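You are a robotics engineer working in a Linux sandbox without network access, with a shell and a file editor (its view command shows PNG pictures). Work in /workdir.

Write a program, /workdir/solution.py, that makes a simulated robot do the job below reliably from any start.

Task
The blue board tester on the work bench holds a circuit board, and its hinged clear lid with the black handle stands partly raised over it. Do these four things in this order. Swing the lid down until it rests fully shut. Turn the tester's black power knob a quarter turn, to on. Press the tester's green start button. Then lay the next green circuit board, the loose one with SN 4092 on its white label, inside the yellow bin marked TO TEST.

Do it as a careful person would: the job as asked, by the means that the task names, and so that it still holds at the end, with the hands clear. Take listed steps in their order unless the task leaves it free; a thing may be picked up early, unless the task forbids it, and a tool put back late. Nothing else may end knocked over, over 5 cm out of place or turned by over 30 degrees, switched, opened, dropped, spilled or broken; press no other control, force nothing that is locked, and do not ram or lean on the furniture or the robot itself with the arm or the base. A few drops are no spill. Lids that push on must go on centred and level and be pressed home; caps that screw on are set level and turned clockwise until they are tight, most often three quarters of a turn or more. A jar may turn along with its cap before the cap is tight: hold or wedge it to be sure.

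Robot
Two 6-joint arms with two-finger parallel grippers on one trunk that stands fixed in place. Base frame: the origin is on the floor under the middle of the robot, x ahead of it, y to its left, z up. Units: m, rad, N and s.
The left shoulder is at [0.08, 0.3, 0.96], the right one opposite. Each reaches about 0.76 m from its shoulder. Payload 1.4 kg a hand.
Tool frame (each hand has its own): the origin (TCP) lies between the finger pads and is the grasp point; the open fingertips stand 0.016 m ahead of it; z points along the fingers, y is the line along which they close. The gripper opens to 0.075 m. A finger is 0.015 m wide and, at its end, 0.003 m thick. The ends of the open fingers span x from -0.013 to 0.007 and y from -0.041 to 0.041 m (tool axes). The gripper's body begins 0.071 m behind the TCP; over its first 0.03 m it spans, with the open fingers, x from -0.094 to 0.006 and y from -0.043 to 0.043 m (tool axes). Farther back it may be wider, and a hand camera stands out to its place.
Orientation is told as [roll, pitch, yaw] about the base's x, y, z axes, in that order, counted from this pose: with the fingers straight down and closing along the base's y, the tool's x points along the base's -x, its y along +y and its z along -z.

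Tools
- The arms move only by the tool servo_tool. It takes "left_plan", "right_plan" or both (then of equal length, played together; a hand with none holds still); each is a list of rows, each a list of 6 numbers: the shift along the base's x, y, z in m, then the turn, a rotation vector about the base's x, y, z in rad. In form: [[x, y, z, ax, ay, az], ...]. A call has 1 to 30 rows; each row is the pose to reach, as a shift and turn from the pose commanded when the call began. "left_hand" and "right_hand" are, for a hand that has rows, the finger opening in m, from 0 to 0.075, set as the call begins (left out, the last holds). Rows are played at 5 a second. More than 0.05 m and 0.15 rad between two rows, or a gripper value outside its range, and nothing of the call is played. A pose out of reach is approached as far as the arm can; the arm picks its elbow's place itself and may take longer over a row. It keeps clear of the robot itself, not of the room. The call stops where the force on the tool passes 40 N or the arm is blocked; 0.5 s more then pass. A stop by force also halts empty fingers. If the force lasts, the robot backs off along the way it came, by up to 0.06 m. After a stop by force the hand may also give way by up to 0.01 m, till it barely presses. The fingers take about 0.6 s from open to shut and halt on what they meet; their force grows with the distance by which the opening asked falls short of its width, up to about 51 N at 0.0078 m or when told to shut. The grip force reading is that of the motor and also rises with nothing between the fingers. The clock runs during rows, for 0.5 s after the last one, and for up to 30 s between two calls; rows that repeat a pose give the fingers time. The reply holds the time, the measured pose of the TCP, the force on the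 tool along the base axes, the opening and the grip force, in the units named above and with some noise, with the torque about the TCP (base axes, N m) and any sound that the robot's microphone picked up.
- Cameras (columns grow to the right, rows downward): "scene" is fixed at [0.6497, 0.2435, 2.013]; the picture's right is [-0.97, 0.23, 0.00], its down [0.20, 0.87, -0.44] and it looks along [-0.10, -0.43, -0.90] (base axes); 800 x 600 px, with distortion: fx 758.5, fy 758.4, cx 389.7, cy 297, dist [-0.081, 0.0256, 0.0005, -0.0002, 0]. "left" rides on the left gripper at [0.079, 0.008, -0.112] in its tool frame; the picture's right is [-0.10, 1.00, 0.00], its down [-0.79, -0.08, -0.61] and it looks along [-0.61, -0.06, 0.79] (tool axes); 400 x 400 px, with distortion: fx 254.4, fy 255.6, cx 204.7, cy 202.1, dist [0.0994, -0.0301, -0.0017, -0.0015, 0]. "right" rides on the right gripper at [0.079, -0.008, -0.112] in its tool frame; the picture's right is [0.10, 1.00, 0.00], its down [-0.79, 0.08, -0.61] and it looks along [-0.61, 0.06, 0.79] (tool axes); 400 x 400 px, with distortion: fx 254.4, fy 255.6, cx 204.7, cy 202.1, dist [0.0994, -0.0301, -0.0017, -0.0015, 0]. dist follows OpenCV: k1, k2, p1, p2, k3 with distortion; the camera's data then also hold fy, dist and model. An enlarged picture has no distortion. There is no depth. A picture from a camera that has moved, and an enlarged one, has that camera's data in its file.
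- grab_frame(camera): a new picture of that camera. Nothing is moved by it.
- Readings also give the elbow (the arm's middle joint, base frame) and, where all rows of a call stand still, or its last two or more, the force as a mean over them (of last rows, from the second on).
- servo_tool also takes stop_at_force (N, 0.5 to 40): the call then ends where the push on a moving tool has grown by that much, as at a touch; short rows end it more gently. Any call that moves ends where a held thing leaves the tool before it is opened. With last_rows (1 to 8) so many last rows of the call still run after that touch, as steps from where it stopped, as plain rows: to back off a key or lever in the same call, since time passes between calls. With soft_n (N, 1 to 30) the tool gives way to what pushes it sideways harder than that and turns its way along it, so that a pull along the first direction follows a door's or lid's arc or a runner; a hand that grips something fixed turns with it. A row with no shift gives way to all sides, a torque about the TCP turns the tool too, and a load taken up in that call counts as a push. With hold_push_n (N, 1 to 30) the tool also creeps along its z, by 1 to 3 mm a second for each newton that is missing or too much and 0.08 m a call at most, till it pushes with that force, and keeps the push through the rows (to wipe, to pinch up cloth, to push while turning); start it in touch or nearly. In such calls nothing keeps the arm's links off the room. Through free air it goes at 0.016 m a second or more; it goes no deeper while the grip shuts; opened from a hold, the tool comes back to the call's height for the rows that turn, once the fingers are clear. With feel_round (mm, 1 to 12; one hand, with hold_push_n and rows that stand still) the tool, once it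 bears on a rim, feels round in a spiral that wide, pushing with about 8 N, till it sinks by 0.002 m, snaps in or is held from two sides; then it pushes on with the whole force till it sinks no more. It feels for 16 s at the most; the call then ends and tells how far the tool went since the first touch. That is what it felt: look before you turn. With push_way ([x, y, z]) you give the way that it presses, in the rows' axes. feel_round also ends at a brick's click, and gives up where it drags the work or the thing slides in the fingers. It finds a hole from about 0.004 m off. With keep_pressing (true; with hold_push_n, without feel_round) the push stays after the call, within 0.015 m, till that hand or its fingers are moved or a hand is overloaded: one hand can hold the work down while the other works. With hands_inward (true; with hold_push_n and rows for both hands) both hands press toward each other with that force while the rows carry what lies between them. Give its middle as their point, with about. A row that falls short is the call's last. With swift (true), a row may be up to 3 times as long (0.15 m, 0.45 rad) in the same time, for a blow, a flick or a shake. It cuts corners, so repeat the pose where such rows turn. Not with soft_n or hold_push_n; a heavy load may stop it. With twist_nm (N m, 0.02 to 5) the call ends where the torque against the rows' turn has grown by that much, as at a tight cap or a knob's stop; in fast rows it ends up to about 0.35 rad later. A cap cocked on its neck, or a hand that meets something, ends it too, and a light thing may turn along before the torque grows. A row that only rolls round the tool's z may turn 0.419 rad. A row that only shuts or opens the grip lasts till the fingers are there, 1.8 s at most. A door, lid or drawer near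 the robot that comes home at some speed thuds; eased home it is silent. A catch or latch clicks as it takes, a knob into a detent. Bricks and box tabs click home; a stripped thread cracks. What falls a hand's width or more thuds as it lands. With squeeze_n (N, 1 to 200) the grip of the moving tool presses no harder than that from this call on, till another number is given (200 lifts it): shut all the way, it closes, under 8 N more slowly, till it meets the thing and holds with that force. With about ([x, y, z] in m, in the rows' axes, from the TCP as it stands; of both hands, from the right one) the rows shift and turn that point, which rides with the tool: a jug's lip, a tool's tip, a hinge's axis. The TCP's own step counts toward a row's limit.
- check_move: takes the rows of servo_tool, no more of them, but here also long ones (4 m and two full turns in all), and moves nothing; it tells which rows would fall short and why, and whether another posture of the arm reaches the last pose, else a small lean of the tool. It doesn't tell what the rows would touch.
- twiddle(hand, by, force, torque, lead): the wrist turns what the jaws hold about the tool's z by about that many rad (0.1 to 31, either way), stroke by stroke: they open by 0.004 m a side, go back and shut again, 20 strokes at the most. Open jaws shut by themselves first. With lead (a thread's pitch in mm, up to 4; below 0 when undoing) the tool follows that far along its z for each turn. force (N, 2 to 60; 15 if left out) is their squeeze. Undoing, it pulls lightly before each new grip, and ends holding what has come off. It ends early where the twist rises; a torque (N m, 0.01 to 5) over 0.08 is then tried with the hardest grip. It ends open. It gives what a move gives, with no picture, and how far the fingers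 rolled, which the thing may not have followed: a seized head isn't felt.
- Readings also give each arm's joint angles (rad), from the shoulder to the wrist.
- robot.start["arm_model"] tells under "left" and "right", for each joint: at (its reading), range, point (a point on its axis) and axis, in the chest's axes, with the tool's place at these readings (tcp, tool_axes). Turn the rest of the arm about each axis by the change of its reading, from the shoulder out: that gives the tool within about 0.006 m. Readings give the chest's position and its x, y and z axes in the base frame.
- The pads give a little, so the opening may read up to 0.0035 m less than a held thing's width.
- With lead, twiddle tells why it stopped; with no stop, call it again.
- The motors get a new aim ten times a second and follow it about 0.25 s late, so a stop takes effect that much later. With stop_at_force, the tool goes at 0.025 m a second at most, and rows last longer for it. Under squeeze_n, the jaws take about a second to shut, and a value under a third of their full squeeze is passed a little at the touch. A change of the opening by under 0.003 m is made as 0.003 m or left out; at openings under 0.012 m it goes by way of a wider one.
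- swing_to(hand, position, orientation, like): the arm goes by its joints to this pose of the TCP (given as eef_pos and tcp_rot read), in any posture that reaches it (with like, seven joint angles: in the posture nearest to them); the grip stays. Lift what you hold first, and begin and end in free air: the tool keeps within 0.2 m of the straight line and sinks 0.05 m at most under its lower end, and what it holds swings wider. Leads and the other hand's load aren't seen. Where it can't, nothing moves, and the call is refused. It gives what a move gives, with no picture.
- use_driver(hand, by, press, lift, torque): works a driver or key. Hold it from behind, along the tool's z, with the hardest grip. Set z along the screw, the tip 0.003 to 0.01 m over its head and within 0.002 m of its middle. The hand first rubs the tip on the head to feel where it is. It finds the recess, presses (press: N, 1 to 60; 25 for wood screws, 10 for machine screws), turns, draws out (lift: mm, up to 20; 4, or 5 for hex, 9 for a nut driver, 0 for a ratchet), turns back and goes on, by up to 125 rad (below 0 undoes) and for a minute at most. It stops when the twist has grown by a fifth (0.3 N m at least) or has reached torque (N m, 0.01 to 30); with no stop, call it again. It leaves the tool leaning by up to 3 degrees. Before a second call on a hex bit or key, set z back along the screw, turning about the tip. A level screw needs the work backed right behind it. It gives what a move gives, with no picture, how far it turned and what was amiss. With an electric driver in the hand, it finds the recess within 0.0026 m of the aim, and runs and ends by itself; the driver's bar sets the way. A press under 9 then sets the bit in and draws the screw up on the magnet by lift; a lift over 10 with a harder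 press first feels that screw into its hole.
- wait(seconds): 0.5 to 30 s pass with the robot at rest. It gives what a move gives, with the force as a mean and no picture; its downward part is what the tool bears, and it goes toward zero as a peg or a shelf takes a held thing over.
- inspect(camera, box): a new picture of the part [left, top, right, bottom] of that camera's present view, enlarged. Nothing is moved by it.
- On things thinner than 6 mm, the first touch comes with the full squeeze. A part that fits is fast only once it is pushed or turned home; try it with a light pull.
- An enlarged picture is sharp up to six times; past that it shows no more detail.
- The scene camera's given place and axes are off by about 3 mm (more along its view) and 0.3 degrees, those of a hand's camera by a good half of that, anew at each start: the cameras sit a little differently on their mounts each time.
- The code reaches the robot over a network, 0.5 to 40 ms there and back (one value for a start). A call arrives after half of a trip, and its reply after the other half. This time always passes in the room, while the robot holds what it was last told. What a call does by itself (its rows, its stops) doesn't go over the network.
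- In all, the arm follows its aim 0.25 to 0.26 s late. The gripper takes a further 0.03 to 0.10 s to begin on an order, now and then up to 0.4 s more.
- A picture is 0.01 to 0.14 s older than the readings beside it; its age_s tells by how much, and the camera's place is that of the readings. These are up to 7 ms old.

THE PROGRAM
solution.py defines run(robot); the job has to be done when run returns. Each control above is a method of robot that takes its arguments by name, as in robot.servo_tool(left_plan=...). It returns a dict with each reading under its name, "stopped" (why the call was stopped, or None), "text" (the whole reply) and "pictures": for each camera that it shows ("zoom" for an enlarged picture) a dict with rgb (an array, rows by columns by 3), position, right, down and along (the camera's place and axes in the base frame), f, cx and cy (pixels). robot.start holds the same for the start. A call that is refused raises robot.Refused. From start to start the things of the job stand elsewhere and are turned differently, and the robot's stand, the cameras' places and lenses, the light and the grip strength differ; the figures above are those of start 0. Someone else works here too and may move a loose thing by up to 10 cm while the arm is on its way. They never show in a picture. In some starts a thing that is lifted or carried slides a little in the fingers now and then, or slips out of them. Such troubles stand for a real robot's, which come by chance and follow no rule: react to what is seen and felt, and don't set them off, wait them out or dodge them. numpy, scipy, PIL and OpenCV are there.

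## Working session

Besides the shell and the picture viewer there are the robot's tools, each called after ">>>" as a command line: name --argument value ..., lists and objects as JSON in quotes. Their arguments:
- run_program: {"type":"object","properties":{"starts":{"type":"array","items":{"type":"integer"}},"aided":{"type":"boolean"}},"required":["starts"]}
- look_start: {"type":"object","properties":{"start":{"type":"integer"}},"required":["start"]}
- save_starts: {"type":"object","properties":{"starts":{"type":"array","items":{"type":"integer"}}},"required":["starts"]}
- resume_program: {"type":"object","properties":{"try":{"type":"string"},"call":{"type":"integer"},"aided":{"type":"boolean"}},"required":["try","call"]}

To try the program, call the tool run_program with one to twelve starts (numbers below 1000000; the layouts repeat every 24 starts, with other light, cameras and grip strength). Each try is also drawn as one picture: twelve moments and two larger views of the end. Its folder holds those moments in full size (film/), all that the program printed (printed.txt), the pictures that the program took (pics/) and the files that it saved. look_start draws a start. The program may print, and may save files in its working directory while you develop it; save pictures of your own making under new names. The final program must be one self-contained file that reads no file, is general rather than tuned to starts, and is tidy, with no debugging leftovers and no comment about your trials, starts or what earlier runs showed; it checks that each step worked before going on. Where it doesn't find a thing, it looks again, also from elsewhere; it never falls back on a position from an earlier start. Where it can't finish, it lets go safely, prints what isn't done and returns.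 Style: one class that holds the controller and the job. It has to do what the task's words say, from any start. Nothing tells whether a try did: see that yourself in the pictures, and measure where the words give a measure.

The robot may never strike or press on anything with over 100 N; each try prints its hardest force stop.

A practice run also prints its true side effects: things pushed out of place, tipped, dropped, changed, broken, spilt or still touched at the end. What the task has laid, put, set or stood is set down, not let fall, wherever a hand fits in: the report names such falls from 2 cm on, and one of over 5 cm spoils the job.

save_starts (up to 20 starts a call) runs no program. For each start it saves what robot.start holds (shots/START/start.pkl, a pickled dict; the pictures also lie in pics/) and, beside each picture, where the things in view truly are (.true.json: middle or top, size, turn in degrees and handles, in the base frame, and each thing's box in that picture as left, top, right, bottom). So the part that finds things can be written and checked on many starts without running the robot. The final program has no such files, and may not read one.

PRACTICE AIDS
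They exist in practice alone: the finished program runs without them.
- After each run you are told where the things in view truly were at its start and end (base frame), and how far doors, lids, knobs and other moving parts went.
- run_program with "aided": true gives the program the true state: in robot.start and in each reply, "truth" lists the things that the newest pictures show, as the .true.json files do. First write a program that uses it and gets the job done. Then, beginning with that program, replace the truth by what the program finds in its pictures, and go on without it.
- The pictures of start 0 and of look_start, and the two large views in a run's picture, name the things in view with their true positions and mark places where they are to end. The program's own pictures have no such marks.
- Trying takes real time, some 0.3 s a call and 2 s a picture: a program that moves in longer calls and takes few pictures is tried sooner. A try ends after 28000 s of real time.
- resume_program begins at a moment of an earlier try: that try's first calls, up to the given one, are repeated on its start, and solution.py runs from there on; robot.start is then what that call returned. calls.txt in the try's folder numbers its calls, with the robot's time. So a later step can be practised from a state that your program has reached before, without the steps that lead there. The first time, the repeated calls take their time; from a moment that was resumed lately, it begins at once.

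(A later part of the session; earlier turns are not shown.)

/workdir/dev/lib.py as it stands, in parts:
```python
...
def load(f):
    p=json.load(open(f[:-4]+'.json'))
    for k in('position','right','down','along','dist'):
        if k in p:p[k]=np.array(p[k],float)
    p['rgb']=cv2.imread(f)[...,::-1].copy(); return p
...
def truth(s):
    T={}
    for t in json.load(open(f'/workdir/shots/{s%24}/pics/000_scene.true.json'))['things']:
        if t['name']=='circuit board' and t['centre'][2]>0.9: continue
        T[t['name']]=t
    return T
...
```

```bash
cd /workdir; cat dev/base2.py; cat dev/t5.py; cat solution.py | tail -80
```

```text
import numpy as np, pickle
from scipy.spatial.transform import Rotation as Rot
np.set_printoptions(precision=1,suppress=True,linewidth=170,floatmode='fixed')
DOWN=np.diag([-1.,1,-1]); JOINTS=[0,1,3,4,5,6]
SLACK=np.array([5,13,14,10,10,7])*1e-3
def frame(p=(0,0,0),R=np.eye(3)):
    p,R=np.asarray(p,float),np.asarray(R,float)
    T=np.zeros(np.broadcast_shapes(p.shape[:-1],R.shape[:-2])+(4,4)); T[...,:3,:3]=R; T[...,:3,3]=p; T[...,3,3]=1
    return T
def ori(yaw,lean,roll=0):
    return Rot.from_euler('ZYZ',[yaw,-lean,roll],degrees=True).as_matrix()@DOWN
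def proj(p,X):
    d=np.array(X)-p['position']; z=d@p['along']
    return p['cx']+p['f']*(d@p['right'])/z, p['cy']+p['f']*(d@p['down'])/z
class Dev:
    def __init__(s,robot):
        s.r=robot; s.now=robot.start; s.M=robot.start.get('arm_model') or pickle.load(open('/workdir/shots/0/start.pkl','rb'))['arm_model']
        s.aim={h:s.pose(h) for h in('left','right')}; s.lag={h:np.zeros(6) for h in s.aim}; s.goal=dict(s.aim)
        s.scene=robot.start['pictures'].get('scene'); s.log=[]; s.verbose=True
    def truth(s,rep=None):
        T={}
        for t in (rep or s.now)['truth']:
            if t['name']=='circuit board' and t['centre'][2]>0.9 and t['centre'][0]>.62: continue
            T[t['name']]=t
        return T
    def pose(s,h): return frame(s.now[h+'_eef_pos'],Rot.from_euler('xyz',s.now[h+'_tcp_rot']).as_matrix()@DOWN)
    def fk(s,h,q):
        m=s.M[h]; q=np.atleast_2d(q); T=frame(np.tile(s.now['chest position'],(len(q),1))); ax=[]; pt=[]
        for k,j in enumerate(JOINTS):
            a=np.array(m['axis'][j]); p=np.array(m['point'][j])
            ax.append(T[:,:3,:3]@a); pt.append(T[:,:3,:3]@p+T[:,:3,3])
            R=Rot.from_rotvec(np.outer(q[:,k]-m['at'][j],a)).as_matrix(); T=T@frame(p-R@p,R)
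        return T@frame(m['tcp'],Rot.from_matrix(np.transpose(m['tool_axes'])).as_matrix()),np.stack(ax,1),np.stack(pt,1)
    def ik(s,h,T):
        T=np.reshape(T,(-1,4,4)); lo,hi=np.array(s.M[h]['range'])[JOINTS].T; lo=lo+.04; hi=hi-.04; lo[2]=.35
        q=np.tile([0,.4,1.4,.6,1.57,0],(len(T),1))
        for i in range(30):
            F,ax,pt=s.fk(h,q)
            e=np.c_[T[:,:3,3]-F[:,:3,3],.15*Rot.from_matrix(T[:,:3,:3]@F[:,:3,:3].transpose(0,2,1)).as_rotvec()]
            J=np.concatenate([np.cross(ax,F[:,None,:3,3]-pt),.15*ax],2)
            d=np.linalg.solve(J@J.transpose(0,2,1)+1e-4*np.eye(6),J@e[...,None])[...,0]
            q=np.clip(q+d/np.maximum(1,abs(d).max(1,keepdims=True)/.4),lo,hi)
        return q,np.linalg.norm(e,axis=1)
    def play(s,h,Ts,grip=None,**kw):
        for i in range(0,len(Ts),30):
            A=s.aim[h]; ch=Ts[i:i+30]
            rows=np.c_[ch[:,:3,3]-A[:3,3],Rot.from_matrix(ch[:,:3,:3]@A[:3,:3].T).as_rotvec()]
            a={h+'_plan':rows.tolist(),**kw}
            if grip is not None:a[h+'_hand']=grip
            s.now=s.r.servo_tool(**a); s.aim[h]=ch[-1]
            if s.now['stopped'] or any('out of reach' in k for k in s.now):
                print('STOP',s.now['text'].split('\n')[-1],[v for k,v in s.now.items() if 'out of reach' in k]); s.aim[h]=s.pose(h); return False
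        return True
    def report(s,h,tag=''):
        T=s.truth()
        if s.verbose: print(tag,'p',(s.pose(h)[:3,3]-s.org)*1e3,'err',(s.pose(h)[:3,3]-s.goal[h][:3,3])*1e3,'F',np.array(s.now[h+'_contact_force']),'gap %.1f'%(s.now[h+'_finger_gap']*1e3),[T[k]['now'] for k in('tester lid','tester power switch','green start button') if k in T],s.now.get('heard',''))
    def follow(s,h,Ts,grip=None,hold=0,**kw):
        q,e=s.ik(h,np.r_[s.goal[h][None],Ts])
        if e[1:].max()>1e-3: print('IK short',e.max()*1e3)
        out=[]
        for a,b in zip(q,q[1:]):
            s.lag[h]=np.clip(s.lag[h]+6*(b-a),-SLACK,SLACK); out.append(b+s.lag[h])
        s.goal[h]=Ts[-1]
        return s.play(h,s.fk(h,np.array(out+out[-1:]*hold))[0],grip,**kw)
    def line(s,h,T,step=.02,**kw):
        A=s.goal[h]; w=Rot.from_matrix(T[:3,:3]@A[:3,:3].T).as_rotvec(); d=T[:3,3]-A[:3,3]
        t=np.linspace(0,1,int(max(np.linalg.norm(d)/step,np.linalg.norm(w)/.09))+2)[1:,None]
        return s.follow(h,frame(A[:3,3]+t*d,Rot.from_rotvec(t*w).as_matrix()@A[:3,:3]),**kw)
    def swing(s,h,T):
        q,e=s.ik(h,[s.pose(h),T]); s.lag[h]=np.clip(6*(q[1]-q[0]),-SLACK,SLACK); A=s.fk(h,q[1]+s.lag[h])[0][0]
        if e[1]>1e-3: print('IK short',e[1]*1e3)
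        s.now=s.r.swing_to(hand=h,position=A[:3,3].tolist(),orientation=Rot.from_matrix(A[:3,:3]@DOWN).as_euler('xyz').tolist(),like=np.insert(q[1],2,0).tolist())
        s.aim[h]=A; s.goal[h]=T
    def settle(s,h,tol=.001,n=4):
        for i in range(n):
            if np.linalg.norm(s.pose(h)[:3,3]-s.goal[h][:3,3])<tol: break
            (g,m,a),_=s.ik(h,[s.goal[h],s.pose(h),s.aim[h]]); e=g-m; lag=a-m
            new=np.where(abs(e)<.0015,a-g,np.sign(e)*np.maximum(np.sign(e)*lag,.8*SLACK))
            s.lag[h]=new; s.play(h,s.fk(h,[g+new]*2)[0]); s.report(h,'   settle')
    def grip(s,h,g,n=4,**kw): s.play(h,np.array([s.aim[h]]*n),g,**kw)
    def snap(s,h,tag=''):
        z=s.r.grab_frame(camera=h)
        s.log.append(dict(h=h,tag=tag,pose=s.pose(h),gap=s.now[h+'_finger_gap'],truth=z.get('truth')))
        pickle.dump(s.log,open('log.pkl','wb')); return z
    def zoom(s,X,r=60):
        u,v=proj(s.scene,X)
        return s.r.inspect(camera='scene',box=[int(max(u-r,0)),int(max(v-r,0)),int(min(u+r,800)),int(min(v+r,600))])
from lib import *
import vis
from vis import *
def channels2(rgb):
    a=cv2.GaussianBlur(rgb.astype(np.float32),(0,0),0.6)+12
    r,g,b=a[...,0],a[...,1],a[...,2]; s=r+g+b
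    return np.stack([b/np.median(b)/0.35,(b-r)/s/0.05,(g-(r+b)/2)/s/0.04,((r+g)/2-b)/s/0.08])
G=dict(dx0=-.135,dx1=-.105,dy=.0425,dz=0.0,px=.154,py=.134,pz=0,pzl=-.001,bx0=-.02,by=.07,bz=.006,bzl=0,gr=.0095,kz=.022,k0=.007,k1=.0175,kw=.0011,cx=0.)
def model(g,cam,ref=None):
    S=loop(rect(g['dx0'],g['dx1'],-g['dy'],g['dy']),g['dz'],LIGHT,.004,tag=0) if 0 else []
    def poly(pts,ns,zt,zl,sign,tag):
        out=[]
        for a,b,n in zip(pts,pts[1:],ns):
            a,b=np.array(a),np.array(b); t=(b-a)/np.linalg.norm(b-a); inn=np.array([-t[1],t[0]])
            z=zl if (cam[:2]-a)@inn<0 else zt
            out+=[[*(a+(b-a)*(i+.5)/n),z,*t,0,*(inn*sign),0,LIGHT,tag] for i in range(n)]
        return out
    r=rect(g['dx0'],g['dx1'],-g['dy'],g['dy']); S+=poly(r+r[:1],(6,16,6,16),g['dz'],g['dz'],1,0)
    S+=poly([(.1,g['py']),(-g['px'],g['py']),(-g['px'],-g['py']),(.1,-g['py'])],(25,30,25),g['pz'],g['pzl'],-1,1)
    S+=poly([(.07,g['by']),(g['bx0'],g['by']),(g['bx0'],-g['by']),(.07,-g['by'])],(10,16,10),g['bz'],g['bzl'],1,2)
    for s in ring([-.115,.09,.011],g['gr'],GREEN,24,tag=3):
        c=(cam[:2]-s[:2])@np.array(s[6:8])
        if c<0: s[2]=9
        S.append(s)
    return np.array(S)
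pics=[]
for s in (2,4,7,14,16,20):
    t0=np.array([.76,truth(s)['tester lid']['centre'][1],.955])
    for n in(1,2):
        p=load(f'/workdir/runs/004_start{s}/pics/00{n}_zoom.png'); pics.append([p,channels2(p['rgb']),None,t0,t0,.005,.006,1])
L=pickle.load(open('../runs/005_start7/log.pkl','rb'))
fs=sorted(glob.glob('../runs/005_start7/pics/*_right.png'))[1:]
for l,f in list(zip(L,fs))[3:]:
    p=load(f); P,Rt=l['pose']; pics.append([p,channels2(p['rgb']),hand_mask(p,P,Rt,l['gap']),np.array([.76,-.2,.955]),P,.04,.006,0])
poses=[];cams=[]
for p,C,mask,t0,c,sr,sp,sc in pics:
    cam=p['position']-t0; S=model(G,cam); S=S[S[:,2]<1]
    R,t=anneal(p,C,S,np.eye(3),t0,c,sr,sp,mask); R,t,*_=icp(p,C,S,R,t,(6,4,3),mask); poses.append((R,t)); cams.append(cam)
keys=[k for k in G if k not in('kz','k0','k1','kw','cx')]
for it,w in enumerate((4,3,2,2)):
    M=[]
    for (p,C,mask,*_),(R,t),cam in zip(pics,poses,cams):
        S=model(G,cam); m,n,ok,v=match(p,C,S,R,t,w,mask); M.append((m,n,ok&(S[:,2]<1)))
    for gn in range(4):
        def resid(G,i,x):
            S=model(G,cams[i]); m,n,ok=M[i]; R,t=poses[i]; p,_,_,t0,c,sr,sp,sc=pics[i]
            R=Rot.from_rotvec(x[:3]).as_matrix()@R; t=t+x[3:]
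            r=((proj(p,S[ok,:3]@R.T+t)-m[ok])*n[ok]).sum(1)
            return np.r_[r/.7,Rot.from_matrix(R).as_rotvec()/sr,(t-t0)/(.007 if sc else .02)]
        nk=len(keys); H=np.zeros((nk+6*len(pics),)*2); b=np.zeros(len(H)); rms=[]
        for i in range(len(pics)):
            r=resid(G,i,np.zeros(6)); J=[(resid({**G,k:G[k]+1e-5},i,np.zeros(6))-r)/1e-5 for k in keys]+[(resid(G,i,e*1e-6)-r)/1e-6 for e in np.eye(6)]
            J=np.array(J).T; W=1/(1+r*r); W[-6:]=1; ix=np.r_[:nk,nk+6*i:nk+6*i+6]
            H[np.ix_(ix,ix)]+=J.T@(W[:,None]*J); b[ix]-=J.T@(W*r); rms.append(np.median(abs(r))*.7)
        x=np.linalg.solve(H+np.eye(len(H))*1e-3,b)
        for k,d in zip(keys,x): G[k]+=d
        poses=[(Rot.from_rotvec(x[nk+6*i:nk+6*i+3]).as_matrix()@R,t+x[nk+6*i+3:nk+6*i+6]) for i,(R,t) in enumerate(poses)]
    print({k:round(float(v)*1e3,2) for k,v in G.items() if k in keys},np.round(rms,2))
for (p,C,mask,t0,P,sr,sp,sc),(R,t) in zip(pics,poses):
    print(sc,(R.T@(P-t)+t0-P)*1e3,np.degrees(Rot.from_matrix(R.T).as_rotvec()))
pickle.dump(poses,open('ba_poses.pkl','wb'))
            ax.append(T[:,:3,:3]@a); pt.append(T[:,:3,:3]@p+T[:,:3,3])
            R=Rot.from_rotvec(np.outer(q[:,k]-m['at'][j],a)).as_matrix(); T=T@frame(p-R@p,R)
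        return T@frame(m['tcp'],Rot.from_matrix(np.transpose(m['tool_axes'])).as_matrix()),np.stack(ax,1),np.stack(pt,1)
    def ik(s,h,T):
        T=np.reshape(T,(-1,4,4)); lo,hi=np.array(s.M[h]['range'])[JOINTS].T; lo=lo+.04; hi=hi-.04; lo[2]=.35
        q=np.tile([0,.4,1.4,.6,1.57,0],(len(T),1))
        for i in range(30):
            F,ax,pt=s.fk(h,q)
            e=np.c_[T[:,:3,3]-F[:,:3,3],.15*Rot.from_matrix(T[:,:3,:3]@F[:,:3,:3].transpose(0,2,1)).as_rotvec()]
            J=np.concatenate([np.cross(ax,F[:,None,:3,3]-pt),.15*ax],2)
            d=np.linalg.solve(J@J.transpose(0,2,1)+1e-4*np.eye(6),J@e[...,None])[...,0]
            q=np.clip(q+d/np.maximum(1,abs(d).max(1,keepdims=True)/.4),lo,hi)
        return q,np.linalg.norm(e,axis=1)
    def play(s,h,Ts,grip=None,**kw):
        for i in range(0,len(Ts),30):
            A=s.aim[h]; ch=Ts[i:i+30]
            rows=np.c_[ch[:,:3,3]-A[:3,3],Rot.from_matrix(ch[:,:3,:3]@A[:3,:3].T).as_rotvec()]
            a={h+'_plan':rows.tolist(),**kw}
            if grip is not None:a[h+'_hand']=grip
            s.now=s.r.servo_tool(**a); s.aim[h]=ch[-1]
            if s.now['stopped'] or any('out of reach' in k for k in s.now):
                print('STOP',s.now['text'].split('\n')[-1],[v for k,v in s.now.items() if 'out of reach' in k]); s.aim[h]=s.pose(h); return False
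        return True
    def report(s,h,tag=''):
        T=s.truth()
        if s.verbose: print(tag,'p',(s.pose(h)[:3,3]-s.org)*1e3,'err',(s.pose(h)[:3,3]-s.goal[h][:3,3])*1e3,'F',np.array(s.now[h+'_contact_force']),'gap %.1f'%(s.now[h+'_finger_gap']*1e3),[T[k]['now'] for k in('tester lid','tester power switch','green start button') if k in T],s.now.get('heard',''))
    def follow(s,h,Ts,grip=None,hold=0,**kw):
        q,e=s.ik(h,np.r_[s.goal[h][None],Ts])
        if e[1:].max()>1e-3: print('IK short',e.max()*1e3)
        out=[]
        for a,b in zip(q,q[1:]):
            s.lag[h]=np.clip(s.lag[h]+6*(b-a),-SLACK,SLACK); out.append(b+s.lag[h])
        s.goal[h]=Ts[-1]
        return s.play(h,s.fk(h,np.array(out+out[-1:]*hold))[0],grip,**kw)
    def line(s,h,T,step=.02,**kw):
        A=s.goal[h]; w=Rot.from_matrix(T[:3,:3]@A[:3,:3].T).as_rotvec(); d=T[:3,3]-A[:3,3]
        t=np.linspace(0,1,int(max(np.linalg.norm(d)/step,np.linalg.norm(w)/.09))+2)[1:,None]
        return s.follow(h,frame(A[:3,3]+t*d,Rot.from_rotvec(t*w).as_matrix()@A[:3,:3]),**kw)
    def swing(s,h,T):
        q,e=s.ik(h,[s.pose(h),T]); s.lag[h]=np.clip(6*(q[1]-q[0]),-SLACK,SLACK); A=s.fk(h,q[1]+s.lag[h])[0][0]
        if e[1]>1e-3: print('IK short',e[1]*1e3)
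        s.now=s.r.swing_to(hand=h,position=A[:3,3].tolist(),orientation=Rot.from_matrix(A[:3,:3]@DOWN).as_euler('xyz').tolist(),like=np.insert(q[1],2,0).tolist())
        s.aim[h]=A; s.goal[h]=T
    def settle(s,h,tol=.001,n=4):
        for i in range(n):
            if np.linalg.norm(s.pose(h)[:3,3]-s.goal[h][:3,3])<tol: break
            (g,m,a),_=s.ik(h,[s.goal[h],s.pose(h),s.aim[h]]); e=g-m; lag=a-m
            new=np.where(abs(e)<.0015,a-g,np.sign(e)*np.maximum(np.sign(e)*lag,.8*SLACK))
            s.lag[h]=new; s.play(h,s.fk(h,[g+new]*2)[0]); s.report(h,'   settle')
    def grip(s,h,g,n=4,**kw): s.play(h,np.array([s.aim[h]]*n),g,**kw)
    def snap(s,h,tag=''):
        z=s.r.grab_frame(camera=h)
        s.log.append(dict(h=h,tag=tag,pose=s.pose(h),gap=s.now[h+'_finger_gap'],truth=z.get('truth')))
        pickle.dump(s.log,open('log.pkl','wb')); return z
    def zoom(s,X,r=60):
        u,v=proj(s.scene,X)
        return s.r.inspect(camera='scene',box=[int(max(u-r,0)),int(max(v-r,0)),int(min(u+r,800)),int(min(v+r,600))])
def run(robot):
    d=Dev(robot); T=d.truth(); k=np.array(T['tester power switch']['pivot']); y=k[1]+.09; d.org=k
    h='right' if y<0 else 'left'; sy=-.3 if h=='right' else .3
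    A=d.pose(h); A[2,3]=1.0; d.line(h,A,grip=0); d.report(h)
    yaw=np.degrees(np.arctan2(k[1]-sy,.58)); R=ori(yaw,52,0)
    def tip(x,y,z): return frame(k+np.array([x,y,z])*1e-3-R@[.007,0,.016],R)
    d.swing(h,tip(-60,-15,80)); d.report(h,'swing'); d.settle(h)
    d.line(h,tip(-16,-18,35)); d.report(h,'hover'); d.settle(h); d.snap(h)
    d.line(h,tip(-16,-18,14),step=.005); d.report(h,'down'); d.settle(h); d.snap(h); d.zoom(k,50)
    for yy in range(-12,40,4):
        d.line(h,tip(-16,yy,14)); d.report(h,'y%d'%yy)
        if yy in(0,12,24): d.snap(h); d.zoom(k,50)
    d.line(h,tip(-30,30,14));d.line(h,tip(-25,12,14)); d.report(h,'back'); d.settle(h)
    for xx in range(-21,12,4):
        d.line(h,tip(xx,12,14)); d.report(h,'x%d'%xx)
    d.snap(h); d.zoom(k,50)
    d.line(h,tip(-30,12,14)); d.line(h,tip(-30,12,50)); d.report(h,'off')
    b=np.array(T['green start button']['handles'][0]); d.org=k=b; yaw=np.degrees(np.arctan2(b[1]-sy,.58)); R=ori(yaw,45,90)
    def tip(x,y,z): return frame(k+np.array([x,y,z])*1e-3-R@[.001,0,.016],R)
    d.swing(h,tip(0,0,50)); d.line(h,tip(0,0,15)); d.report(h,'hover'); d.settle(h); d.snap(h)
    for z in range(5,-50,-6):
        d.line(h,tip(0,0,z)); d.report(h,'z%d'%z)
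    d.snap(h); d.line(h,tip(0,0,40)); d.report(h); d.zoom([.7,y,.96],100)
```

View /workdir/start0/pics/000_scene.png

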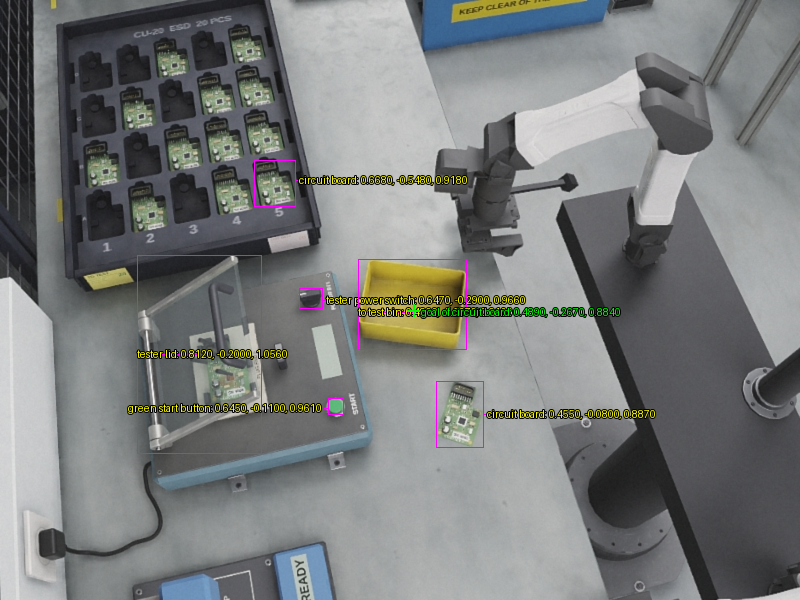

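```bash
cd /workdir; cat dev/mont.py; python3 dev/mont.py dev/m.png 4 360 $(for i in 1 2 3 5 8 9 10 12 15 17 19 22; do echo shots/$i/pics/000_scene.png; done); nproc; python3 -c "
import sys; sys.path.insert(0,'dev')
from lib import *
for s in range(24):
    T=truth(s); b=T['circuit board']; k=[v for n,v in T.items() if 'TO TEST' in n or 'yellow' in n][0]
    st=pickle.load(open(f'shots/{s}/start.pkl','rb'))
    print(s,'tester y',T['tester lid']['centre'][1],'board',b['centre'],b.get('yaw',b.get('turn')),'bin',k.get('centre'),k.get('yaw',k.get('turn')),'chest',st['chest position'])
print(json.dumps(truth(0),indent=0)[:100]); print(truth(0).keys())
"
```

```text
import sys,cv2,numpy as np,os
out=sys.argv[1]; cols=int(sys.argv[2]); h=int(sys.argv[3]); fs=sys.argv[4:]
ims=[]
for f in fs:
    im=cv2.imread(f); s=h/im.shape[0]
    im=cv2.resize(im,None,fx=s,fy=s,interpolation=cv2.INTER_AREA if s<1 else cv2.INTER_CUBIC)
    im=cv2.resize(im,(im.shape[1],h))
    cv2.putText(im,'/'.join([f.split('/')[1] if f.startswith('runs') else '',os.path.basename(f)[:-4]]),(4,14),0,.45,(0,0,255),1); ims.append(im)
w=max(i.shape[1] for i in ims)
ims=[np.pad(i,((0,0),(0,w-i.shape[1]),(0,0))) for i in ims]
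while len(ims)%cols: ims.append(np.zeros_like(ims[0]))
cv2.imwrite(out,np.vstack([np.hstack(ims[i:i+cols]) for i in range(0,len(ims),cols)]))
2Traceback (most recent call last):
  File "<string>", line 5, in <module>
    T=truth(s); b=T['circuit board']; k=[v for n,v in T.items() if 'TO TEST' in n or 'yellow' in n][0]
                                        ~~~~~~~~~~~~~~~~~~~~~~~~~~~~~~~~~~~~~~~~~~~~~~~~~~~~~~~~~~~^^^
IndexError: list index out of range
```

View /workdir/dev/m.png

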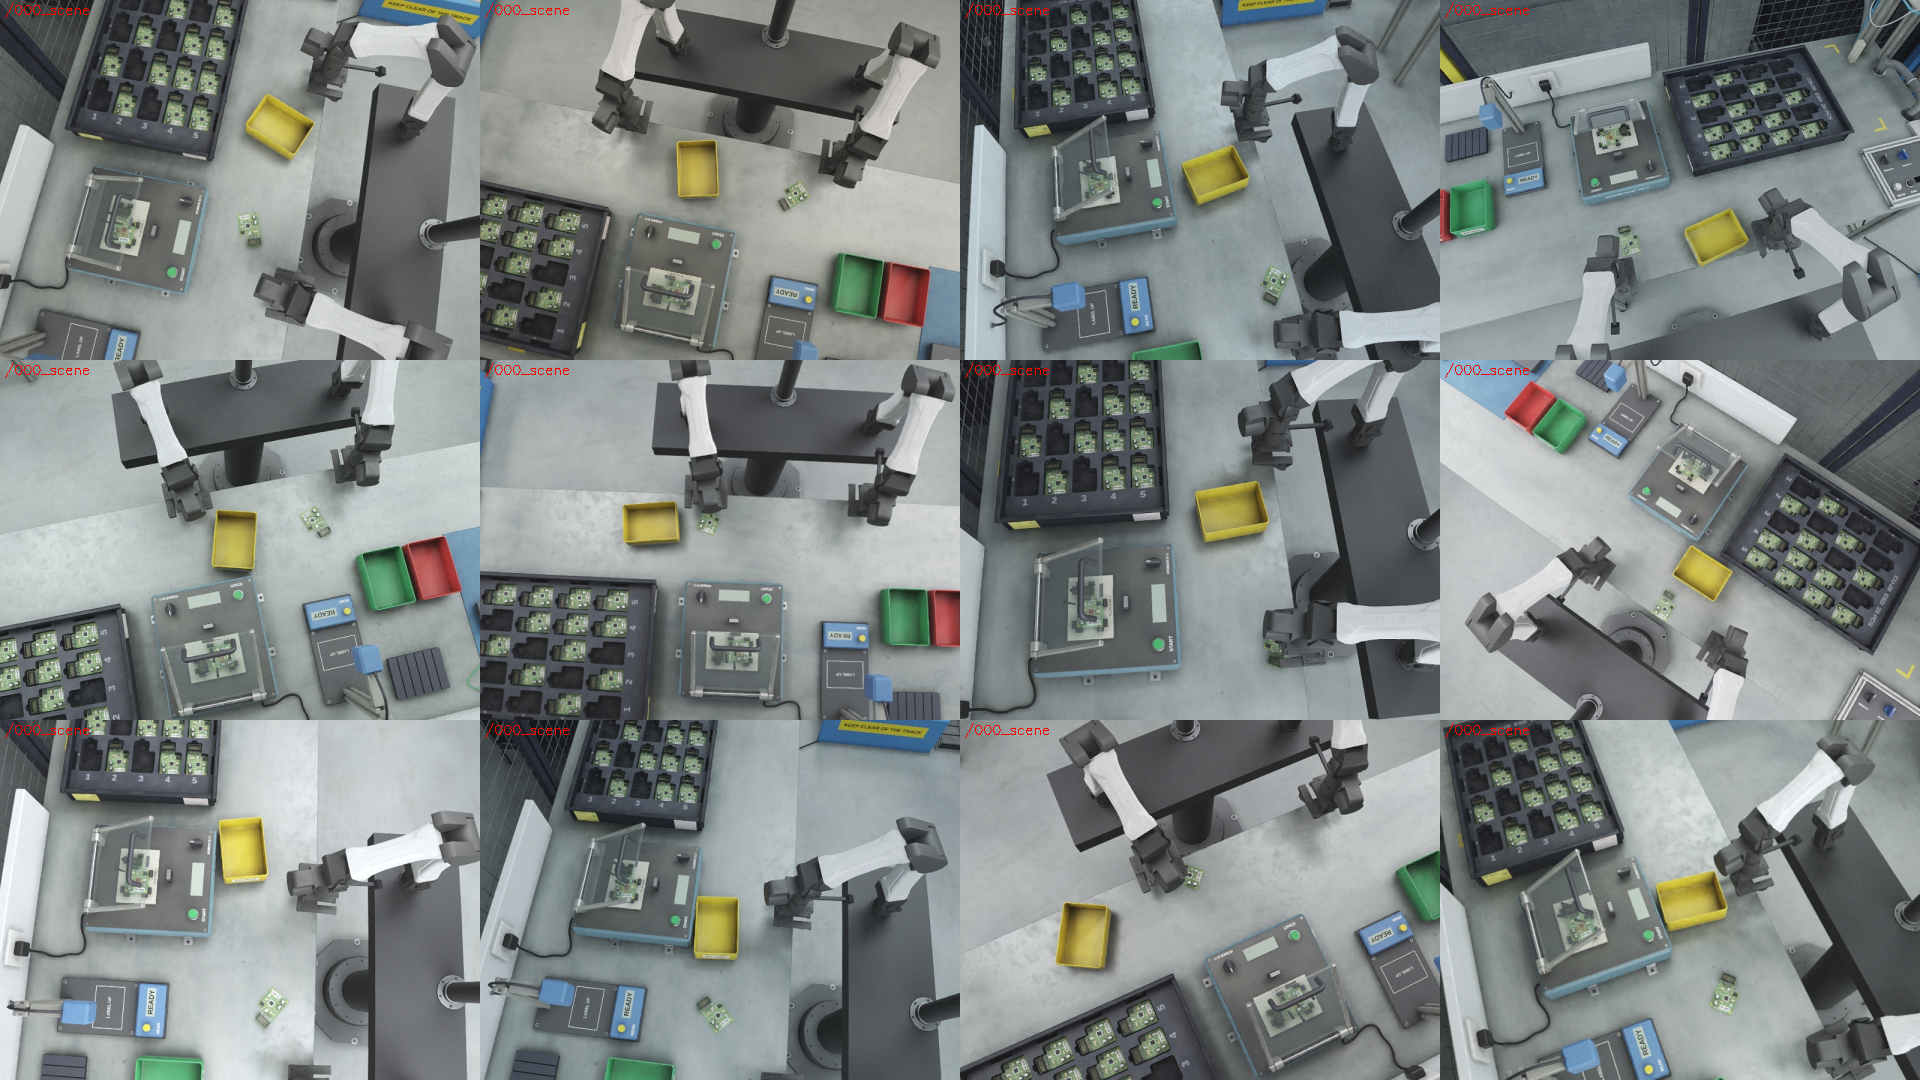

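```bash
cd /workdir; python3 -c "
import sys; sys.path.insert(0,'dev')
from lib import *
for k,v in truth(0).items(): print(v)
for s in range(24):
    T=truth(s); b=T.get('circuit board',{}); k=T['to test bin']
    st=pickle.load(open(f'shots/{s}/start.pkl','rb'))
    print(s,'ty',T['tester lid']['centre'][1],'board',b.get('centre'),b.get('turn',b.get('yaw')),'bin',k.get('centre'),k.get('turn',k.get('yaw')),'chest',st['chest position'])
print(st['arm_model']); print(st.keys()); print({k:(v if k!='rgb' else 0) for k,v in st['pictures']['left'].items()})
"
```

```text
{'name': 'tester lid', 'centre': [0.812, -0.2, 1.056], 'handles': [[0.771, -0.2, 1.131]], 'moves': 'turns', 'axis': [0.0, 1.0, 0.0], 'pivot': [0.895, -0.2, 0.996], 'now': 35.0, 'shut_open': [0.0, 100.0], 'box': [137, 255, 261, 453]}
{'name': 'tester power switch', 'centre': [0.647, -0.29, 0.966], 'handles': [[0.647, -0.29, 0.973]], 'moves': 'turns', 'axis': [0.0, 0.0, -1.0], 'pivot': [0.647, -0.29, 0.955], 'now': 0.0, 'shut_open': [0.0, 90.0], 'box': [299, 288, 322, 308]}
{'name': 'green start button', 'centre': [0.645, -0.11, 0.961], 'handles': [[0.645, -0.11, 0.966]], 'moves': 'slides', 'axis': [0.0, 0.0, -1.0], 'now': -0.0, 'shut_open': [0.0, 0.004], 'box': [328, 398, 343, 414]}
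{'name': 'circuit board', 'centre': [0.455, -0.08, 0.887], 'size': [0.058, 0.092, 0.014], 'yaw': 148.0, 'tilt': 0, 'foot_top_z': [0.88, 0.893], 'box': [436, 381, 483, 447]}
{'name': 'test bin', 'top': [0.489, -0.267, 0.884], 'size': [0.154, 0.109], 'yaw': -21.0}
{'name': 'to test bin', 'centre': [0.489, -0.267, 0.91], 'size': [0.16, 0.115, 0.06], 'yaw': -21.0, 'tilt': 0, 'foot_top_z': [0.88, 0.94], 'box': [358, 259, 466, 349]}
{'name': 'rework bin', 'centre': [0.68, 0.435, 0.91], 'size': [0.16, 0.115, 0.06], 'yaw': -180.0, 'tilt': 0, 'foot_top_z': [0.88, 0.94]}
0 ty -0.2 board [0.455, -0.08, 0.887] 148.0 bin [0.489, -0.267, 0.91] -21.0 chest [-0.0001, -0.0, 0.96]
1 ty 0.15 board [0.473, 0.091, 0.887] 18.0 bin [0.446, -0.207, 0.91] -22.0 chest [0.0002, 0.0, 0.96]
2 ty -0.15 board [0.464, 0.135, 0.887] -140.0 bin [0.447, -0.153, 0.91] 14.0 chest [0.0001, 0.0, 0.96]
3 ty -0.25 board [0.385, 0.092, 0.887] -41.0 bin [0.472, -0.235, 0.91] -168.0 chest [-0.0001, 0.0001, 0.9601]
4 ty 0.15 board [0.472, 0.261, 0.887] 67.0 bin [0.495, -0.008, 0.91] 122.0 chest [0.0001, 0.0002, 0.9601]
5 ty 0.15 board [0.459, 0.179, 0.887] -92.0 bin [0.391, -0.079, 0.91] 100.0 chest [-0.0001, 0.0, 0.96]
6 ty 0.15 board [0.445, 0.292, 0.887] -160.0 bin [0.398, 0.083, 0.91] 65.0 chest [-0.0, -0.0001, 0.9601]
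7 ty -0.2 board [0.434, -0.121, 0.887] 19.0 bin [0.387, -0.358, 0.91] -70.0 chest [-0.0002, -0.0001, 0.9601]
8 ty -0.25 board [0.482, 0.104, 0.887] -73.0 bin [0.492, -0.138, 0.91] -16.0 chest [-0.0002, -0.0, 0.9599]
9 ty -0.15 board [0.404, -0.228, 0.887] 70.0 bin [0.434, -0.404, 0.91] -84.0 chest [0.0, 0.0001, 0.9598]
10 ty 0.15 board [0.379, 0.255, 0.887] -24.0 bin [0.455, -0.076, 0.91] -173.0 chest [0.0, -0.0002, 0.9603]
11 ty -0.1 board [0.517, 0.13, 0.887] -165.0 bin [0.472, -0.115, 0.91] -115.0 chest [0.0001, -0.0001, 0.9601]
12 ty 0.15 board [0.372, -0.02, 0.887] -87.0 bin [0.525, -0.06, 0.91] 91.0 chest [-0.0, 0.0001, 0.96]
13 ty -0.15 board [0.452, -0.045, 0.887] 63.0 bin [0.459, -0.219, 0.91] -26.0 chest [0.0001, -0.0002, 0.96]
14 ty -0.25 board [0.373, -0.072, 0.887] 179.0 bin [0.468, -0.288, 0.91] 138.0 chest [0.0001, 0.0, 0.9598]
15 ty -0.25 board [0.443, 0.059, 0.887] -39.0 bin [0.529, -0.344, 0.91] 98.0 chest [-0.0001, 0.0001, 0.9599]
16 ty 0.15 board [0.538, 0.377, 0.887] 64.0 bin [0.456, 0.1, 0.91] 112.0 chest [0.0, 0.0001, 0.9599]
17 ty -0.25 board [0.519, 0.053, 0.887] -138.0 bin [0.536, -0.167, 0.91] 94.0 chest [0.0001, 0.0002, 0.96]
18 ty 0.15 board [0.389, 0.466, 0.887] -3.0 bin [0.464, 0.111, 0.91] -34.0 chest [-0.0001, -0.0, 0.9599]
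19 ty -0.1 board [0.374, -0.186, 0.887] 136.0 bin [0.423, -0.493, 0.91] 151.0 chest [-0.0001, -0.0, 0.96]
20 ty -0.1 board [0.428, -0.017, 0.887] -3.0 bin [0.466, -0.389, 0.91] 33.0 chest [0.0001, 0.0001, 0.9601]
21 ty 0.35 board [0.432, 0.202, 0.887] 81.0 bin [0.477, 0.051, 0.91] 82.0 chest [-0.0, 0.0, 0.9601]
22 ty -0.25 board [0.51, 0.019, 0.887] 136.0 bin [0.507, -0.23, 0.91] -6.0 chest [-0.0001, -0.0001, 0.96]
23 ty -0.1 board [0.54, -0.002, 0.887] 119.0 bin [0.414, -0.184, 0.91] 48.0 chest [0.0, 0.0, 0.9602]
{'left': {'at': [0.19251, 0.13265, 0.0, 2.07171, 0.93375, 1.57568, 0.19146], 'range': [[-2.58309, 3.01942], [-1.53589, 2.05949], [0.0, 0.0], [0.03491, 3.05433], [-1.53589, 1.53589], [0.03491, 3.10669], [-2.05949, 2.05949]], 'point': [[0.06, 0.3, -0.0409], [0.0796, 0.2961, 0.0], [0.0796, 0.2961, 0.0], [0.1139, 0.2895, 0.2617], [0.3426, 0.2449, 0.165], [0.3816, 0.2373, 0.0911], [0.343, 0.245, 0.0557]], 'axis': [[0.0, 0.0, -1.0], [0.1913, 0.9815, 0.0], [0.0, 0.0, 0.0], [0.1913, 0.9815, 0.0], [0.1913, 0.9815, 0.0], [0.9815, -0.1913, 0.0035], [-0.0044, -0.0041, 1.0]], 'slides': [False, False, False, False, False, False, False], 'tcp': [0.2996, 0.2456, -0.0755], 'tool_axes': [[-1.0, 0.001, -0.0044], [0.001, 1.0, 0.0041], [0.0044, 0.0041, -1.0]]}, 'right': {'at': [-0.2693, 0.12898, 0.0, 2.07781, 0.9327, 1.56626, -0.26756], 'range': [[-2.58309, 3.01942], [-1.53589, 2.05949], [0.0, 0.0], [0.03491, 3.05433], [-1.53589, 1.53589], [0.03491, 3.10669], [-2.05949, 2.05949]], 'point': [[0.06, -0.3, -0.0409], [0.0793, -0.3053, 0.0], [0.0793, -0.3053, 0.0], [0.112, -0.3143, 0.2618], [0.3364, -0.3762, 0.1646], [0.3746, -0.3868, 0.0907], [0.3366, -0.3762, 0.0553]], 'axis': [[0.0, 0.0, 1.0], [0.266, 0.964, 0.0], [0.0, 0.0, 0.0], [0.266, 0.964, 0.0], [0.266, 0.964, 0.0], [-0.964, 0.266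, -0.0022], [0.0033, 0.0038, -1.0]], 'slides': [False, False, False, False, False, False, False], 'tcp': [0.2931, -0.3756, -0.0759], 'tool_axes': [[-1.0, 0.0017, -0.0033], [0.0017, 1.0, 0.0038], [0.0033, 0.0038, -1.0]]}}
dict_keys(['stopped', 'text', 'time', 'left_eef_pos', 'left_tcp_rot', 'left_contact_force', 'left_torque', 'left_finger_gap', 'left_finger_force', 'left_joint angles', 'left_elbow', 'right_eef_pos', 'right_tcp_rot', 'right_contact_force', 'right_torque', 'right_finger_gap', 'right_finger_force', 'right_joint angles', 'right_elbow', 'chest position', 'chest axes', 'pictures', 'arm_model'])
{'position': array([0.2202, 0.2531, 0.9964]), 'right': array([0.0992, 0.995 , 0.0064]), 'down': array([ 0.7838, -0.0821,  0.6155]), 'along': array([ 0.613, -0.056, -0.788]), 'f': 254.4, 'cx': 204.7, 'cy': 202.1, 'fy': 255.6, 'dist': array([ 0.0994, -0.0301, -0.0017, -0.0015,  0.    ]), 'model': 'radial', 'age_s': 0.021, 'rgb': 0}
```

```bash
cd /workdir; ls runs/006_start11/pics/*.png runs/008_start13/pics/*.png | xargs -n1 basename | tr '\n' ' '; python3 dev/mont.py dev/m.png 5 380 runs/004_start2/pics/004_zoom.png runs/004_start7/pics/004_zoom.png runs/004_start14/pics/004_zoom.png runs/004_start16/pics/005_zoom.png runs/004_start20/pics/006_zoom.png; python3 dev/mont.py dev/m2.png 5 380 $(ls runs/006_start11/pics/*_right.png | tail -7) $(ls runs/008_start13/pics/*_right.png | tail -3)
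```

```text
000_left.png 000_right.png 000_scene.png 005_right.png 007_right.png 008_zoom.png 019_right.png 024_zoom.png 026_right.png 029_right.png 030_zoom.png 032_right.png 034_right.png 037_right.png 039_right.png 041_right.png 000_left.png 000_right.png 000_scene.png 013_right.png 017_right.png 018_zoom.png 024_right.png 025_zoom.png 029_right.png 030_zoom.png 035_right.png 036_zoom.png 057_right.png 058_zoom.png 069_right.png 081_right.png 083_zoom.png 
```

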